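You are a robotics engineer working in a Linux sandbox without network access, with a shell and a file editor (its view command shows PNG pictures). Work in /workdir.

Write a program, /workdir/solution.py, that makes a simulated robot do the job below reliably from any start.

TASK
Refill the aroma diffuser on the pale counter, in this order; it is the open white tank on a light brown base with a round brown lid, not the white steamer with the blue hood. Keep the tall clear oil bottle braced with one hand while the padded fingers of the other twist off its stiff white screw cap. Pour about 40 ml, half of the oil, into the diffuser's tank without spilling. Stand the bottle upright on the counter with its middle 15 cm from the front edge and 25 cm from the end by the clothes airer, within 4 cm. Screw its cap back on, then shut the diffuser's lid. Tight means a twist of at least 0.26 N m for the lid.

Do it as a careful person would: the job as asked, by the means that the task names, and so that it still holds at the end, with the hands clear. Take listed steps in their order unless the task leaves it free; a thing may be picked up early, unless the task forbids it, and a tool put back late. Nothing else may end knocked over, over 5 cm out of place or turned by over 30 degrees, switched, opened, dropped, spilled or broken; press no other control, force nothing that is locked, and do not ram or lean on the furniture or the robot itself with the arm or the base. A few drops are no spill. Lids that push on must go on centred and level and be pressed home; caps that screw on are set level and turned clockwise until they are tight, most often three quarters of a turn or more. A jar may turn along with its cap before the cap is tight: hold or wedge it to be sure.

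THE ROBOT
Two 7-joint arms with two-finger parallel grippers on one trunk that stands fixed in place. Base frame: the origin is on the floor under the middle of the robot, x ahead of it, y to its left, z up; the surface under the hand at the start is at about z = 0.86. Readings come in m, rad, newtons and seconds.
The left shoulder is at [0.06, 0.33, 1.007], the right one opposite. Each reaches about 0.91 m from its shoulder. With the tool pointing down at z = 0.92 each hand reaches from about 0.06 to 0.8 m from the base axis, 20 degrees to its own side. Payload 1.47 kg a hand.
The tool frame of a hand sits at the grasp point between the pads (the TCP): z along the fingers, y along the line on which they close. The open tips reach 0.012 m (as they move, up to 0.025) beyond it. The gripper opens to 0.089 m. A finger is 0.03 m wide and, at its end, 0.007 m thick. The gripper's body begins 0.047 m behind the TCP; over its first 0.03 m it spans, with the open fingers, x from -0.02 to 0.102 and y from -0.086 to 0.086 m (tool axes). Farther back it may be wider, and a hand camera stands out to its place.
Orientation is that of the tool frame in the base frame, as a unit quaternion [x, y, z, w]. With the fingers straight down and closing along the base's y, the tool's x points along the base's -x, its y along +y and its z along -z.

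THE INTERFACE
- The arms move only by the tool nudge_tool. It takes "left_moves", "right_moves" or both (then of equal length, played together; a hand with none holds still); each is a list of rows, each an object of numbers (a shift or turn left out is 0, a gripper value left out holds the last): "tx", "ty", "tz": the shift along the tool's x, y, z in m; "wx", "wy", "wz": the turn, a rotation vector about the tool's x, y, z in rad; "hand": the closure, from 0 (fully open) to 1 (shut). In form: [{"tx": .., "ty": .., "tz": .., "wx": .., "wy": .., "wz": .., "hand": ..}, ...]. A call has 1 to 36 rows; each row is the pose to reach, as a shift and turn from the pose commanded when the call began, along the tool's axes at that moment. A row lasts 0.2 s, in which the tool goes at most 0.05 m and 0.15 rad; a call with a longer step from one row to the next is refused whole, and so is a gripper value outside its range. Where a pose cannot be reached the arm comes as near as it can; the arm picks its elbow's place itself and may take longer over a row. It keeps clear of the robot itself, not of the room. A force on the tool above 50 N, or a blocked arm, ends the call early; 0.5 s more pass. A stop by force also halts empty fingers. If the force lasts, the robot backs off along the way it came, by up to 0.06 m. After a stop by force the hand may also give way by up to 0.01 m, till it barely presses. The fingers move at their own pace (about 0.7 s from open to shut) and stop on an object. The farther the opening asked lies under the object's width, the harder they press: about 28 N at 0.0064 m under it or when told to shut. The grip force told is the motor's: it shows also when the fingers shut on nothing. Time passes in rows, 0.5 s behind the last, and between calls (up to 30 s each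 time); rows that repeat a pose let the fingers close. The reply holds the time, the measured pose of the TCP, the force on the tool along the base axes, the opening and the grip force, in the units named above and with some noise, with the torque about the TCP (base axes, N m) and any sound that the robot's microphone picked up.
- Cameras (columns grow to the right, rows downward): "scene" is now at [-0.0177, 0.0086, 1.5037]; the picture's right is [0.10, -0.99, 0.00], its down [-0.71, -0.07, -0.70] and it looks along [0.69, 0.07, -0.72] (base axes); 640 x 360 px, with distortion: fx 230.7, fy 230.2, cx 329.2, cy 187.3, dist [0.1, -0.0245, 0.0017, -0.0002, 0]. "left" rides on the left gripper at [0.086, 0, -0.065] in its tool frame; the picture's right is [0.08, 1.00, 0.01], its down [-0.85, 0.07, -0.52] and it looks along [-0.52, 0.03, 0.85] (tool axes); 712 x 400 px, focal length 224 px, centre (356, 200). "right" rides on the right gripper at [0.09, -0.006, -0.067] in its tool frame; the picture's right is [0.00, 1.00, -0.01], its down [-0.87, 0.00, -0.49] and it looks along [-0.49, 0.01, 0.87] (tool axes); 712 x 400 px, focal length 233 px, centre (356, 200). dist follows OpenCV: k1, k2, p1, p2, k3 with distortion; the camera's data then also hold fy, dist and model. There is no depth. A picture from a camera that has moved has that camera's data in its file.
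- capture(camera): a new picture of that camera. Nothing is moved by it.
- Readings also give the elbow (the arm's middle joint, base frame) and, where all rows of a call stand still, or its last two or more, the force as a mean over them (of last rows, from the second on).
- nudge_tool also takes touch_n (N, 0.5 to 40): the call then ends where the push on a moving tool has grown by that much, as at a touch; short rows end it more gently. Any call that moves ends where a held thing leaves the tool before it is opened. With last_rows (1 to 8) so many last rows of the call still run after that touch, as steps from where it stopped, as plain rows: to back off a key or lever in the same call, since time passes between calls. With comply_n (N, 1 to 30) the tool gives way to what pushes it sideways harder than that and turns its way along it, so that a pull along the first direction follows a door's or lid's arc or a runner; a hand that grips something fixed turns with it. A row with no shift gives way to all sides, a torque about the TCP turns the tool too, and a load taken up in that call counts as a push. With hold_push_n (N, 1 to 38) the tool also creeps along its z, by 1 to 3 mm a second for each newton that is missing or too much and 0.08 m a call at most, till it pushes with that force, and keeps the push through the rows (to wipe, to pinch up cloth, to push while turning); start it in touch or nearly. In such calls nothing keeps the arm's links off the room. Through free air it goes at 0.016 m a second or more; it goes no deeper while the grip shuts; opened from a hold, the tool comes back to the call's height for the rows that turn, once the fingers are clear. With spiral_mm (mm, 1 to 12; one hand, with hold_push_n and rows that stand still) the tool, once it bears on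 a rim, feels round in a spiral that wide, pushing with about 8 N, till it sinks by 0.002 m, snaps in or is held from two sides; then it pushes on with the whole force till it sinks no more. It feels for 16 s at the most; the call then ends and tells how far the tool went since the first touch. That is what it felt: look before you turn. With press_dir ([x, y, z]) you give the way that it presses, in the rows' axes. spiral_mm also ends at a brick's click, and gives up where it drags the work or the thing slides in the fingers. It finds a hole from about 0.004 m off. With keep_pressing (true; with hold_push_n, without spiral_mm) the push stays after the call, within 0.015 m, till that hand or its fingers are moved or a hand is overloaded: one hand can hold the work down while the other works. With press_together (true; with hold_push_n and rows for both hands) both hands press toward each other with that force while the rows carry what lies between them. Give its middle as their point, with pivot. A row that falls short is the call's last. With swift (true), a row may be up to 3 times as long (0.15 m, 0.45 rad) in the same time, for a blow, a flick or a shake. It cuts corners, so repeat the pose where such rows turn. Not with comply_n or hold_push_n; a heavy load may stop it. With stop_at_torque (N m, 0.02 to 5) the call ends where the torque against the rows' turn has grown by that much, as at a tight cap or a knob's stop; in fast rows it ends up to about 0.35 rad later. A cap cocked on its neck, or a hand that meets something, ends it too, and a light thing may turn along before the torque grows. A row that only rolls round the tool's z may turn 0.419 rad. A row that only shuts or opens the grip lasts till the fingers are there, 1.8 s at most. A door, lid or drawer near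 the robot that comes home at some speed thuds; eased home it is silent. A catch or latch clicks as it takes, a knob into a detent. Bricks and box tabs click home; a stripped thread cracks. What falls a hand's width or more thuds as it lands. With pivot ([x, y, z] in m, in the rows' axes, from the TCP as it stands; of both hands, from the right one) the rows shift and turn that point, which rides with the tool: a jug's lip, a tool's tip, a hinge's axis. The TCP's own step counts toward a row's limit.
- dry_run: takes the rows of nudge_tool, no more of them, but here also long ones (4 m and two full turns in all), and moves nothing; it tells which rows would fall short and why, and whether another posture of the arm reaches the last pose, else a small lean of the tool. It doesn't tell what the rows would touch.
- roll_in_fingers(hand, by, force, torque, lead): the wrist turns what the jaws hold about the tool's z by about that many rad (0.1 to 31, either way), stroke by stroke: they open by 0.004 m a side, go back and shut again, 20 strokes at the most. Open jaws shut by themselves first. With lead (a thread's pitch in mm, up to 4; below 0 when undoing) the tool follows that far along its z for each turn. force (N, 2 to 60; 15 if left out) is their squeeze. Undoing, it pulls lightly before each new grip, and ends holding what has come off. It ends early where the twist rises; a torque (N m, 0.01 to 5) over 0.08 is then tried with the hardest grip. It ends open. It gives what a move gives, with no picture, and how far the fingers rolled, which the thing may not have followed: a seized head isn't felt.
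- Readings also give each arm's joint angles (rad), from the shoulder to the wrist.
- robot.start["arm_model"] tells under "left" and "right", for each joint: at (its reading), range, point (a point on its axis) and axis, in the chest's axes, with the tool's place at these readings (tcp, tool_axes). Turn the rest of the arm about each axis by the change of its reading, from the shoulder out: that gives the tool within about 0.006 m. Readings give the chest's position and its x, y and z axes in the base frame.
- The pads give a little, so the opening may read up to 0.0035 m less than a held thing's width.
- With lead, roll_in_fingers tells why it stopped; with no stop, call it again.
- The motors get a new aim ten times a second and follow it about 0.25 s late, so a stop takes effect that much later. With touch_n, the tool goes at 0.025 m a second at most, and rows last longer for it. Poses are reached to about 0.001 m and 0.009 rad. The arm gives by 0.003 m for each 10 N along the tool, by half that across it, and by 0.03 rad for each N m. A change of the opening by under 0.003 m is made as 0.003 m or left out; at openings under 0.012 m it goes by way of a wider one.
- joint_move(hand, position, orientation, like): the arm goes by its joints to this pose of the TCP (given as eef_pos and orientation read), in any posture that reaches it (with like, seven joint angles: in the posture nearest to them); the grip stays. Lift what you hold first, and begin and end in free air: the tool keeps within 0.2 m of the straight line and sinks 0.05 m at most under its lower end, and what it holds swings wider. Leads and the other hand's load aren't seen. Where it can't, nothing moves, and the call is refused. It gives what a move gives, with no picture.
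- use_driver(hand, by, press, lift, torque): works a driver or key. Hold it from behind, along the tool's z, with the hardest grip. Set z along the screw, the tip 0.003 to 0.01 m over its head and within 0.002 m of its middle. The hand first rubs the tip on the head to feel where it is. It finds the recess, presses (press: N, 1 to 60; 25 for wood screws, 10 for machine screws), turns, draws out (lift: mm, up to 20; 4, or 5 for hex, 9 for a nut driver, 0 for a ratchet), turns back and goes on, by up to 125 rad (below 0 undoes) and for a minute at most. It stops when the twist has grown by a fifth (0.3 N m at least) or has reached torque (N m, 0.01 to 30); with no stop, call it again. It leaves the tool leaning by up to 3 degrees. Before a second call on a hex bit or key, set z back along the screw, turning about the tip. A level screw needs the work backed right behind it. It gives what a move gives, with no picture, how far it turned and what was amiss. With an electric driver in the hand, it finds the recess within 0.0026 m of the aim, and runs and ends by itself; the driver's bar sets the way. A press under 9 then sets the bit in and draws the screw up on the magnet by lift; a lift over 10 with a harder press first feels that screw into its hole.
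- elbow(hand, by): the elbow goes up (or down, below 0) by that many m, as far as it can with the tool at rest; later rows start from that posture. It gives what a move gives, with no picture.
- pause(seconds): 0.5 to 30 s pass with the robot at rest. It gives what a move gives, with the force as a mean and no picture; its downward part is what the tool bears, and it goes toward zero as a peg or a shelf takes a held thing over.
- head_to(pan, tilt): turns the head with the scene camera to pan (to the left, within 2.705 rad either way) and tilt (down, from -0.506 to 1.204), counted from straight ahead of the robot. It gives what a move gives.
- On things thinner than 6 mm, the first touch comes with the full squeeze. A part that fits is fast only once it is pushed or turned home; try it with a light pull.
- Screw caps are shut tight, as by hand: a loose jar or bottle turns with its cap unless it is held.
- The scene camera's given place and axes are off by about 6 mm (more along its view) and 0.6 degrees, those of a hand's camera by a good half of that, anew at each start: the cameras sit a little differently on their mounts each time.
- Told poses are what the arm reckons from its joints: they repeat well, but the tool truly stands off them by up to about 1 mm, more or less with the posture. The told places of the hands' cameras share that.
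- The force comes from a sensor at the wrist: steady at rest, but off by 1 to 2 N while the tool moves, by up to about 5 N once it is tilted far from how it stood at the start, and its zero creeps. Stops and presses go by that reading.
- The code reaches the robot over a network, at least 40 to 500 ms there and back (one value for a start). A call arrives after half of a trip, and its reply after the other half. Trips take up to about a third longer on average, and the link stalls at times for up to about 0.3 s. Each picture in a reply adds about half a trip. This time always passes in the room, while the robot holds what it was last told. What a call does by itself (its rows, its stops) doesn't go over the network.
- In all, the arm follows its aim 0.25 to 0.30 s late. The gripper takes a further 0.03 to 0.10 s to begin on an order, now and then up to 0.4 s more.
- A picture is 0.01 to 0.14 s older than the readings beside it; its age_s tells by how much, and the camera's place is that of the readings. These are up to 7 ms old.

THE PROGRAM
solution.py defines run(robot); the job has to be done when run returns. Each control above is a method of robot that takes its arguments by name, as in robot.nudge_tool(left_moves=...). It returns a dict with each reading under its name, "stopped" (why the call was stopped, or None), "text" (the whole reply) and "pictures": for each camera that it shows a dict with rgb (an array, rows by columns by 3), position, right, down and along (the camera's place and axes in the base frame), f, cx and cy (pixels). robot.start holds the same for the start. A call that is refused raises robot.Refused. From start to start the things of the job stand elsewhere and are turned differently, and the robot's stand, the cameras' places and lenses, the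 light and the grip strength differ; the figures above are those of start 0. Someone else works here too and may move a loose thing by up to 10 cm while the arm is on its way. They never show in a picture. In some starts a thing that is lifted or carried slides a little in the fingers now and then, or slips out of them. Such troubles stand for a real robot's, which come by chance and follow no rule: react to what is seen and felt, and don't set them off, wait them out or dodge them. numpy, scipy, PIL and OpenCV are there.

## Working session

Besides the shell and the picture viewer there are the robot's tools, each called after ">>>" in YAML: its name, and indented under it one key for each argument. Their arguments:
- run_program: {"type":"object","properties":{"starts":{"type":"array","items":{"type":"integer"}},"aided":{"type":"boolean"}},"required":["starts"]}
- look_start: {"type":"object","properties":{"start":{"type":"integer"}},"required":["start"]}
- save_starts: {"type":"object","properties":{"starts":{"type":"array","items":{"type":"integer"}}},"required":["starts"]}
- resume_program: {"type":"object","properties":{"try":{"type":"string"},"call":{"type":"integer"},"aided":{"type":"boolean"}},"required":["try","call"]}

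Start 0 reads:
time_s: 0.0
left_eef_pos: [0.3016, 0.1079, 1.2739]
left_orientation: [0.0, 1.0, 0.0, 0.0]
left_wrist_force: [0.0, 0.0, 0.0]
left_ft_torque: [0.0, 0.0, 0.0]
left_grip_width: 0.0888
left_grasp_force: 0.1
left_joint angles: [0.696, -0.258, 0.033, 1.384, 0.01, 2.014, -2.409]
left_elbow: [0.041, 0.3439, 1.304]
right_eef_pos: [0.3457, -0.1839, 1.263]
right_orientation: [-0.001, 1.0, 0.0, 0.0]
right_wrist_force: [0.0, 0.0, 0.0]
right_ft_torque: [0.0, 0.0, 0.0]
right_grip_width: 0.0888
right_grasp_force: 0.1
right_joint angles: [1.311, -0.387, -0.534, 1.461, -0.215, 2.011, -2.426]
right_elbow: [0.0679, -0.4038, 1.2952]
chest position: [0.0, 0.0, 1.0069]
chest axes: [[1.0, 0.0, 0.0], [0.0, 1.0, 0.0], [0.0, 0.0, 1.0]]
head pan, tilt: [0.101, 0.799]
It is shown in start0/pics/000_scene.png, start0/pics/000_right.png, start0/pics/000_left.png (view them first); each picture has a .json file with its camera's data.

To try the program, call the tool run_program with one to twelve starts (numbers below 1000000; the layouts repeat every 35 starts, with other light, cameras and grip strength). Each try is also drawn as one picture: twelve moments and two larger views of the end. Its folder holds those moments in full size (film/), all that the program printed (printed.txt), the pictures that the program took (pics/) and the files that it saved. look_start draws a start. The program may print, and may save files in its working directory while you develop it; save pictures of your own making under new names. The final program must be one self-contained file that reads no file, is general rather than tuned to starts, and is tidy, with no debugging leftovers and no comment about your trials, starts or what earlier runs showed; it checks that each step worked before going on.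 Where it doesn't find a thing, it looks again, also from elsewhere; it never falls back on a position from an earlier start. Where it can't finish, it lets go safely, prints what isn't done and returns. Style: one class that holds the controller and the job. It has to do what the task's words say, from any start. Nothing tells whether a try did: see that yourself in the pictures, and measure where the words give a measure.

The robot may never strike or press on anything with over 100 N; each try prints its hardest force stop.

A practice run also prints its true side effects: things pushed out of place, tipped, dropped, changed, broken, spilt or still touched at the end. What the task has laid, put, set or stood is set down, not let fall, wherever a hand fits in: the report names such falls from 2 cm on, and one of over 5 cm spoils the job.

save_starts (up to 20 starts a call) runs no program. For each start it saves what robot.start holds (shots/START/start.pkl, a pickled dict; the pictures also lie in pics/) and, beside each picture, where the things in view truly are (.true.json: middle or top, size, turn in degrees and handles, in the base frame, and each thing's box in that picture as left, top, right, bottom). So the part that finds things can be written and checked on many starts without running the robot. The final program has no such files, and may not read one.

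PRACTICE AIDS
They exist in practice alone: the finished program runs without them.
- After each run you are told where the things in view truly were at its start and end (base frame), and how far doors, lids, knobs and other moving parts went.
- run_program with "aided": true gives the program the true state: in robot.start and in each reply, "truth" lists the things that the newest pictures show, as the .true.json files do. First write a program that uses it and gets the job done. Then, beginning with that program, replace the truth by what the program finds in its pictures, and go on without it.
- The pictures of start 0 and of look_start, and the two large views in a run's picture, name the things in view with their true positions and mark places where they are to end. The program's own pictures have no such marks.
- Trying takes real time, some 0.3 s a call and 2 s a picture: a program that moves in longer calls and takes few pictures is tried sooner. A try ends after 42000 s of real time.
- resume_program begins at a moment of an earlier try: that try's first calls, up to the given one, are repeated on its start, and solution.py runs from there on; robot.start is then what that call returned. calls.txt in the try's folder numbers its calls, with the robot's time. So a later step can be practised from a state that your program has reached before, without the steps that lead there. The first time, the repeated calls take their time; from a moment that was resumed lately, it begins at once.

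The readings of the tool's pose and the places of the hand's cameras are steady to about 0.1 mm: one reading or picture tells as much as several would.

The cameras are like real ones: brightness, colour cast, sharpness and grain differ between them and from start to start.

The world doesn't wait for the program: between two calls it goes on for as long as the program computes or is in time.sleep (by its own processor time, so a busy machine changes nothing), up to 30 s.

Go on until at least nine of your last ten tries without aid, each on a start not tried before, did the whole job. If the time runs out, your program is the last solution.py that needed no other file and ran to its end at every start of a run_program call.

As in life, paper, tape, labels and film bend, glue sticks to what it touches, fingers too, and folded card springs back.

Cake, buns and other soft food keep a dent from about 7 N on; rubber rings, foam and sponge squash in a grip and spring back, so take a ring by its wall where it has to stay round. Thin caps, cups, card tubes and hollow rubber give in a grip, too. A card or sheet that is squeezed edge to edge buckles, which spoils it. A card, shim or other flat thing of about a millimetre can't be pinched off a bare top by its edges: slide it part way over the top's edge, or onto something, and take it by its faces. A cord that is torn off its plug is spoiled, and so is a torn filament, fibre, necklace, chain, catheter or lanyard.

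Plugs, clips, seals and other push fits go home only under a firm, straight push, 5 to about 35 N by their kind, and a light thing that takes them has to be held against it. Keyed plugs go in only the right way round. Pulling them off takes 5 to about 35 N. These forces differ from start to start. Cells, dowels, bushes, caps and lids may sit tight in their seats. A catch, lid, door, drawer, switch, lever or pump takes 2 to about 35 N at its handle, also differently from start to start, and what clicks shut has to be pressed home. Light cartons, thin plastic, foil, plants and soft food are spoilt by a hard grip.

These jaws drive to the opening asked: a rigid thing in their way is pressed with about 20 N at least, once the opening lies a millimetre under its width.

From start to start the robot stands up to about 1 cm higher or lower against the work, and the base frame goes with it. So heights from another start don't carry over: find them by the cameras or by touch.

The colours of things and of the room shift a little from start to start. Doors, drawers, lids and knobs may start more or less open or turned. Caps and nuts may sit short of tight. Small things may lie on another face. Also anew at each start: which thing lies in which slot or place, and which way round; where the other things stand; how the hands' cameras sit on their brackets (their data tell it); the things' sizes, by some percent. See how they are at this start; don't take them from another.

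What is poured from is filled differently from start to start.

```bash
cd /workdir; ls -laR . | head -50; cat start0/pics/*.json; nproc; free -g; python3 -V; pip list 2>/dev/null
```

```text
.:
total 16
drwxr-xr-x  4 agent agent 4096 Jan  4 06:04 .
drwxr-xr-x 22 root  root  4096 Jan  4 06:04 ..
drwxr-xr-x  2 agent agent 4096 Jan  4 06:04 pics
drwxr-xr-x  3 agent agent 4096 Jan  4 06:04 start0

./pics:
total 8
drwxr-xr-x 2 agent agent 4096 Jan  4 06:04 .
drwxr-xr-x 4 agent agent 4096 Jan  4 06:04 ..

./start0:
total 12
drwxr-xr-x 3 agent agent 4096 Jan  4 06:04 .
drwxr-xr-x 4 agent agent 4096 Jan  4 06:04 ..
drwxr-xr-x 2 agent agent 4096 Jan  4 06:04 pics

./start0/pics:
total 1152
drwxr-xr-x 2 agent agent   4096 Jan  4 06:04 .
drwxr-xr-x 3 agent agent   4096 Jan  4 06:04 ..
-rw-r--r-- 1 agent agent    199 Jan  1  1970 000_left.json
-rw-r--r-- 1 agent agent 397931 Jan  1  1970 000_left.png
-rw-r--r-- 1 agent agent    200 Jan  1  1970 000_right.json
-rw-r--r-- 1 agent agent 422997 Jan  1  1970 000_right.png
-rw-r--r-- 1 agent agent    271 Jan  1  1970 000_scene.json
-rw-r--r-- 1 agent agent 328697 Jan  1  1970 000_scene.png
{"position": [0.2163, 0.1088, 1.3385], "right": [-0.0831, 0.9965, -0.0092], "down": [0.8493, 0.0756, 0.5224], "along": [0.5213, 0.0356, -0.8526], "f": 223.6, "cx": 356.0, "cy": 200.0, "age_s": 0.097}{"position": [0.2563, -0.1897, 1.3304], "right": [-0.0043, 0.9999, 0.0103], "down": [0.8699, -0.0013, 0.4931], "along": [0.4931, 0.0111, -0.8699], "f": 232.6, "cx": 356.0, "cy": 200.0, "age_s": 0.117}{"position": [-0.0177, 0.0086, 1.5037], "right": [0.1004, -0.9949, 0.0], "down": [-0.7133, -0.072, -0.6971], "along": [0.6936, 0.07, -0.717], "f": 230.7, "cx": 329.2, "cy": 187.3, "fy": 230.2, "dist": [0.1, -0.0245, 0.0017, -0.0002, 0], "model": "radial", "age_s":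 0.108}2
               total        used        free      shared  buff/cache   available
Mem:               3           0           3           0           0           3
Swap:              0           0           0
Python 3.13.15
```

View /workdir/start0/pics/000_scene.png

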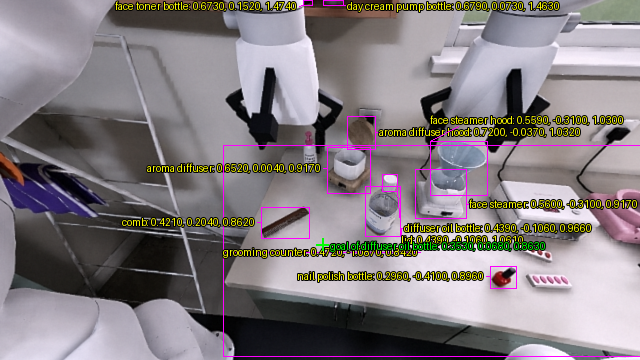

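View /workdir/start0/pics/000_left.png

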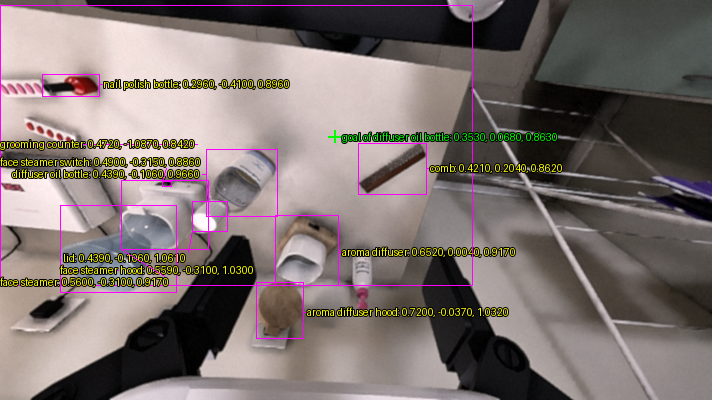

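View /workdir/start0/pics/000_right.png

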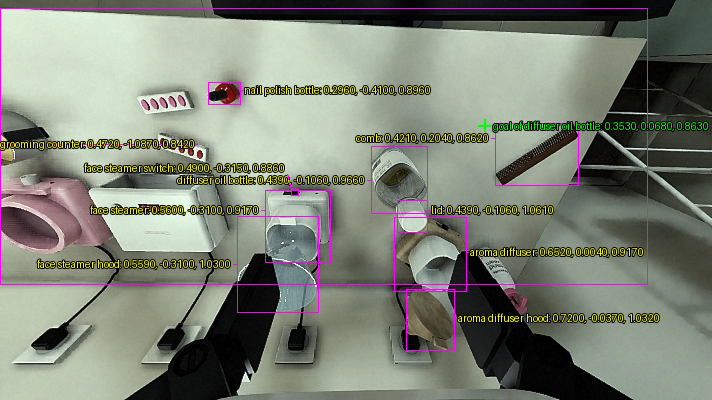

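>>> save_starts:
  starts: [0,1,2,3,4,5,6,7,8,9,10,11,12,13,14,15,16,17,18,19]

```text
shots/0: start.pkl, pics/000_scene.true.json, pics/000_right.true.json, pics/000_left.true.json
shots/1: start.pkl, pics/000_scene.true.json, pics/000_right.true.json, pics/000_left.true.json
shots/2: start.pkl, pics/000_scene.true.json, pics/000_right.true.json, pics/000_left.true.json
shots/3: start.pkl, 
shots/4: start.pkl, pics/000_scene.true.json, pics/000_right.true.json, pics/000_left.true.json
shots/5: start.pkl, pics/000_scene.true.json, pics/000_right.true.json, pics/000_left.true.json
shots/6: start.pkl, pics/000_scene.true.json, pics/000_right.true.json, pics/000_left.true.json
shots/7: start.pkl, pics/000_scene.true.json, pics/000_right.true.json, pics/000_left.true.json
shots/8: start.pkl, pics/000_scene.true.json, pics/000_right.true.json, pics/000_left.true.json
shots/9: start.pkl, pics/000_scene.true.json, pics/000_right.true.json, pics/000_left.true.json
shots/10: start.pkl, pics/000_scene.true.json, pics/000_right.true.json, pics/000_left.true.json
shots/11: start.pkl, pics/000_scene.true.json, pics/000_right.true.json, pics/000_left.true.json
shots/12: start.pkl, pics/000_scene.true.json, pics/000_right.true.json, pics/000_left.true.json
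shots/13: start.pkl, pics/000_scene.true.json, pics/000_right.true.json, pics/000_left.true.json
shots/14: start.pkl, pics/000_scene.true.json, pics/000_right.true.json, pics/000_left.true.json
shots/15: start.pkl, pics/000_scene.true.json, pics/000_right.true.json, pics/000_left.true.json
shots/16: start.pkl, pics/000_scene.true.json, pics/000_right.true.json, pics/000_left.true.json
shots/17: start.pkl, pics/000_scene.true.json, pics/000_right.true.json, pics/000_left.true.json
shots/18: start.pkl, pics/000_scene.true.json, pics/000_right.true.json, pics/000_left.true.json
shots/19: start.pkl, pics/000_scene.true.json, pics/000_right.true.json, pics/000_left.true.json
```

```bash
cd /workdir; ls -R shots | head -40; python3 -c "
import numpy, scipy, cv2, PIL; print(numpy.__version__, scipy.__version__, cv2.__version__, PIL.__version__)
import matplotlib; print(matplotlib.__version__)"
```

```text
shots:
0
1
10
11
12
13
14
15
16
17
18
19
2
3
4
5
6
7
8
9

shots/0:
pics
start.pkl

shots/0/pics:
000_left.json
000_left.png
000_left.true.json
000_right.json
000_right.png
000_right.true.json
000_scene.json
000_scene.png
000_scene.true.json

shots/1:
pics
start.pkl
2.3.5 1.16.1 4.12.0 12.3.0Traceback (most recent call last):
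  File "<string>", line 3, in <module>
    import matplotlib; print(matplotlib.__version__)
    ^^^^^^^^^^^^^^^^^
ModuleNotFoundError: No module named 'matplotlib'
```

```bash
cd /workdir; ls shots/3 shots/3/pics; python3 -c "
import pickle, json
d=pickle.load(open('shots/0/start.pkl','rb'))
for k,v in d.items():
    if k=='pictures':
        for c,p in v.items(): print(c,{a:(b.shape if a=='rgb' else b) for a,b in p.items()})
    else: print(k,':',v)
"; cat shots/0/pics/000_scene.true.json; echo; cat shots/0/pics/000_right.true.json
```

```text
shots/3:
pics
start.pkl

shots/3/pics:
000_left.json
000_left.png
000_right.json
000_right.png
000_scene.json
000_scene.png
stopped : None
text : time_s: 0.0
left_eef_pos: [0.3016, 0.1079, 1.2739]
left_orientation: [0.0, 1.0, 0.0, 0.0]
left_wrist_force: [0.0, 0.0, 0.0]
left_ft_torque: [0.0, 0.0, 0.0]
left_grip_width: 0.0888
left_grasp_force: 0.1
left_joint angles: [0.696, -0.258, 0.033, 1.384, 0.01, 2.014, -2.409]
left_elbow: [0.041, 0.3439, 1.304]
right_eef_pos: [0.3457, -0.1839, 1.263]
right_orientation: [-0.001, 1.0, 0.0, 0.0]
right_wrist_force: [0.0, 0.0, 0.0]
right_ft_torque: [0.0, 0.0, 0.0]
right_grip_width: 0.0888
right_grasp_force: 0.1
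right_joint angles: [1.311, -0.387, -0.534, 1.461, -0.215, 2.011, -2.426]
right_elbow: [0.0679, -0.4038, 1.2952]
chest position: [0.0, 0.0, 1.0069]
chest axes: [[1.0, 0.0, 0.0], [0.0, 1.0, 0.0], [0.0, 0.0, 1.0]]
head pan, tilt: [0.101, 0.799]
time_s : 0.0
left_eef_pos : [0.3016, 0.1079, 1.2739]
left_orientation : [0.0, 1.0, 0.0, 0.0]
left_wrist_force : [0.0, 0.0, 0.0]
left_ft_torque : [0.0, 0.0, 0.0]
left_grip_width : 0.0888
left_grasp_force : 0.1
left_joint angles : [0.696, -0.258, 0.033, 1.384, 0.01, 2.014, -2.409]
left_elbow : [0.041, 0.3439, 1.304]
right_eef_pos : [0.3457, -0.1839, 1.263]
right_orientation : [-0.001, 1.0, 0.0, 0.0]
right_wrist_force : [0.0, 0.0, 0.0]
right_ft_torque : [0.0, 0.0, 0.0]
right_grip_width : 0.0888
right_grasp_force : 0.1
right_joint angles : [1.311, -0.387, -0.534, 1.461, -0.215, 2.011, -2.426]
right_elbow : [0.0679, -0.4038, 1.2952]
chest position : [0.0, 0.0, 1.0069]
chest axes : [[1.0, 0.0, 0.0], [0.0, 1.0, 0.0], [0.0, 0.0, 1.0]]
head pan, tilt : [0.101, 0.799]
scene {'position': array([-0.0177,  0.0086,  1.5037]), 'right': array([ 0.1004, -0.9949,  0.    ]), 'down': array([-0.7133, -0.072 , -0.6971]), 'along': array([ 0.6936,  0.07  , -0.717 ]), 'f': 230.7, 'cx': 329.2, 'cy': 187.3, 'fy': 230.2, 'dist': array([ 0.1   , -0.0245,  0.0017, -0.0002,  0.    ]), 'model': 'radial', 'age_s': 0.108, 'rgb': (360, 640, 3)}
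right {'position': array([ 0.2563, -0.1897,  1.3304]), 'right': array([-0.0043,  0.9999,  0.0103]), 'down': array([ 0.8699, -0.0013,  0.4931]), 'along': array([ 0.4931,  0.0111, -0.8699]), 'f': 232.6, 'cx': 356.0, 'cy': 200.0, 'age_s': 0.117, 'rgb': (400, 712, 3)}
left {'position': array([0.2163, 0.1088, 1.3385]), 'right': array([-0.0831,  0.9965, -0.0092]), 'down': array([0.8493, 0.0756, 0.5224]), 'along': array([ 0.5213,  0.0356, -0.8526]), 'f': 223.6, 'cx': 356.0, 'cy': 200.0, 'age_s': 0.097, 'rgb': (400, 712, 3)}
arm_model : {'left': {'at': [0.69604, -0.25761, 0.03386, 1.38457, 0.00977, 2.01428, -2.40821], 'range': [[-3.05433, 3.05433], [-2.02458, 2.05949], [-3.05433, 3.05433], [-0.05236, 3.15905], [-3.05433, 3.05433], [-1.65806, 3.10669], [-3.05433, 3.05433]], 'point': [[0.06, 0.33, 0.0], [0.06, 0.33, 0.0], [0.0027, 0.3779, 0.2833], [0.0405, 0.344, 0.2967], [0.2452, 0.1587, 0.5137], [0.2452, 0.1587, 0.5137], [0.3017, 0.1078, 0.4167]], 'axis': [[0.0, 0.0, -1.0], [0.6412, 0.7674, 0.0], [0.1955, -0.1633, -0.967], [0.666, 0.7459, 0.0086], [-0.6713, 0.6043, -0.4293], [0.6691, 0.7432, -0.0002], [-0.0001, 0.0003, 1.0]], 'slides': [False, False, False, False, False, False, False], 'tcp': [0.3017, 0.1078, 0.2669], 'tool_axes': [[-1.0, -0.0003, -0.0001], [-0.0003, 1.0, -0.0003], [0.0001, -0.0003, -1.0]]}, 'right': {'at': [1.31022, -0.38834, -0.53407, 1.46014, -0.21502, 2.01062, -2.42601], 'range': [[-3.05433, 3.05433], [-2.02458, 2.05949], [-3.05433, 3.05433], [-0.05236, 3.15905], [-3.05433, 3.05433], [-1.65806, 3.10669], [-3.05433, 3.05433]], 'point': [[0.06, -0.33, 0.0], [0.06, -0.33, 0.0], [0.0314, -0.4372, 0.2712], [0.068, -0.4037, 0.2883], [0.2881, -0.2338, 0.5028], [0.2881, -0.2338, 0.5028], [0.3455, -0.1838, 0.4058]], 'axis': [[0.0, 0.0, 1.0], [-0.9662, 0.2576, 0.0], [-0.0976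, -0.3659, 0.9255], [-0.7103, 0.677, 0.1927], [0.6821, 0.5943, 0.4262], [-0.6568, 0.754, -0.0002], [0.0005, 0.0002, -1.0]], 'slides': [False, False, False, False, False, False, False], 'tcp': [0.3456, -0.1838, 0.256], 'tool_axes': [[-1.0, -0.0011, -0.0005], [-0.0011, 1.0, 0.0002], [0.0005, 0.0002, -1.0]]}}
{"time_s": 0.0, "things": [{"name": "diffuser oil bottle", "centre": [0.439, -0.106, 0.966], "size": [0.076, 0.076, 0.213], "yaw": -132.0, "tilt": 0, "foot_top_z": [0.86, 1.073], "box": [365, 186, 400, 236]}, {"name": "aroma diffuser", "centre": [0.652, 0.004, 0.917], "size": [0.13, 0.13, 0.115], "yaw": -121.0, "tilt": 0, "foot_top_z": [0.86, 0.975], "box": [327, 147, 370, 193]}, {"name": "grooming counter", "centre": [0.472, -1.087, 0.842], "size": [2.8, 0.62, 0.035], "yaw": 88.0, "tilt": 0, "foot_top_z": [0.825, 0.86], "box": [223, 145, 682, 356]}, {"name": "aroma diffuser hood", "centre": [0.72, -0.037, 1.032], "handles": [[0.704, -0.028, 1.095]], "moves": "turns", "axis": [0.51, 0.86, 0.0], "pivot": [0.7, -0.025, 0.976], "now": 90.2, "shut_open": [0.0, 95.0], "box": [347, 116, 375, 149]}, {"name": "lid", "centre": [0.439, -0.106, 1.061], "size": [0.038, 0.038, 0.03], "yaw": -132.0, "tilt": 0, "foot_top_z": [1.046, 1.076], "box": [382, 174, 397, 191]}, {"name": "face steamer hood", "centre": [0.559, -0.31, 1.03], "handles": [[0.497, -0.308, 0.981]], "moves": "turns", "axis": [0.03, 1.0, 0.0], "pivot": [0.616, -0.312, 0.976], "now": -0.0, "shut_open": [0.0, 95.0], "box": [430, 141, 487, 195]}, {"name": "day cream pump bottle", "centre": [0.679, 0.073, 1.463], "size": [0.048, 0.048, 0.134], "yaw": -107.0, "tilt": 0, "foot_top_z": [1.396, 1.53], "box": [323, 0, 343, 5]}, {"name": "face toner bottle", "centre": [0.673, 0.152, 1.474], "size": [0.058, 0.036, 0.156], "yaw":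 -97.0, "tilt": 0, "foot_top_z": [1.396, 1.552], "box": [303, 0, 312, 5]}, {"name": "face steamer switch", "centre": [0.49, -0.315, 0.886], "handles": [[0.489, -0.315, 0.886]], "moves": "slides", "axis": [-0.03, -1.0, 0.0], "now": 0.0, "shut_open": [0.0, 0.014]}, {"name": "comb", "centre": [0.421, 0.204, 0.862], "size": [0.166, 0.038, 0.004], "yaw": 132.0, "tilt": 180, "foot_top_z": [0.86, 0.864], "box": [261, 207, 309, 238]}, {"name": "nail polish bottle", "centre": [0.296, -0.41, 0.896], "size": [0.032, 0.032, 0.072], "yaw": -60.0, "tilt": 0, "foot_top_z": [0.86, 0.932], "box": [490, 266, 516, 288]}, {"name": "face steamer", "centre": [0.56, -0.31, 0.917], "size": [0.13, 0.13, 0.115], "yaw": -92.0, "tilt": 0, "foot_top_z": [0.86, 0.975], "box": [415, 169, 466, 218]}]}
{"time_s": 0.0, "things": [{"name": "diffuser oil bottle", "centre": [0.439, -0.106, 0.966], "size": [0.076, 0.076, 0.213], "yaw": -132.0, "tilt": 0, "foot_top_z": [0.86, 1.073], "box": [371, 146, 427, 213]}, {"name": "aroma diffuser", "centre": [0.652, 0.004, 0.917], "size": [0.13, 0.13, 0.115], "yaw": -121.0, "tilt": 0, "foot_top_z": [0.86, 0.975], "box": [394, 217, 466, 291]}, {"name": "grooming counter", "centre": [0.472, -1.087, 0.842], "size": [2.8, 0.62, 0.035], "yaw": 88.0, "tilt": 0, "foot_top_z": [0.825, 0.86], "box": [0, 8, 647, 284]}, {"name": "aroma diffuser hood", "centre": [0.72, -0.037, 1.032], "handles": [[0.704, -0.028, 1.095]], "moves": "turns", "axis": [0.51, 0.86, 0.0], "pivot": [0.7, -0.025, 0.976], "now": 90.2, "shut_open": [0.0, 95.0], "box": [406, 289, 454, 350]}, {"name": "lid", "centre": [0.439, -0.106, 1.061], "size": [0.038, 0.038, 0.03], "yaw": -132.0, "tilt": 0, "foot_top_z": [1.046, 1.076], "box": [397, 200, 427, 232]}, {"name": "face steamer hood", "centre": [0.559, -0.31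, 1.03], "handles": [[0.497, -0.308, 0.981]], "moves": "turns", "axis": [0.03, 1.0, 0.0], "pivot": [0.616, -0.312, 0.976], "now": -0.0, "shut_open": [0.0, 95.0], "box": [237, 216, 318, 312]}, {"name": "day cream pump bottle", "centre": [0.679, 0.073, 1.463], "size": [0.048, 0.048, 0.134], "yaw": -107.0, "tilt": 0, "foot_top_z": [1.396, 1.53]}, {"name": "face toner bottle", "centre": [0.673, 0.152, 1.474], "size": [0.058, 0.036, 0.156], "yaw": -97.0, "tilt": 0, "foot_top_z": [1.396, 1.552]}, {"name": "face steamer switch", "centre": [0.49, -0.315, 0.886], "handles": [[0.489, -0.315, 0.886]], "moves": "slides", "axis": [-0.03, -1.0, 0.0], "now": 0.0, "shut_open": [0.0, 0.014], "box": [291, 189, 298, 195]}, {"name": "comb", "centre": [0.421, 0.204, 0.862], "size": [0.166, 0.038, 0.004], "yaw": 132.0, "tilt": 180, "foot_top_z": [0.86, 0.864], "box": [495, 123, 578, 185]}, {"name": "nail polish bottle", "centre": [0.296, -0.41, 0.896], "size": [0.032, 0.032, 0.072], "yaw": -60.0, "tilt": 0, "foot_top_z": [0.86, 0.932], "box": [208, 82, 240, 104]}, {"name": "face steamer", "centre": [0.56, -0.31, 0.917], "size": [0.13, 0.13, 0.115], "yaw": -92.0, "tilt": 0, "foot_top_z": [0.86, 0.975], "box": [265, 190, 330, 262]}]}
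```

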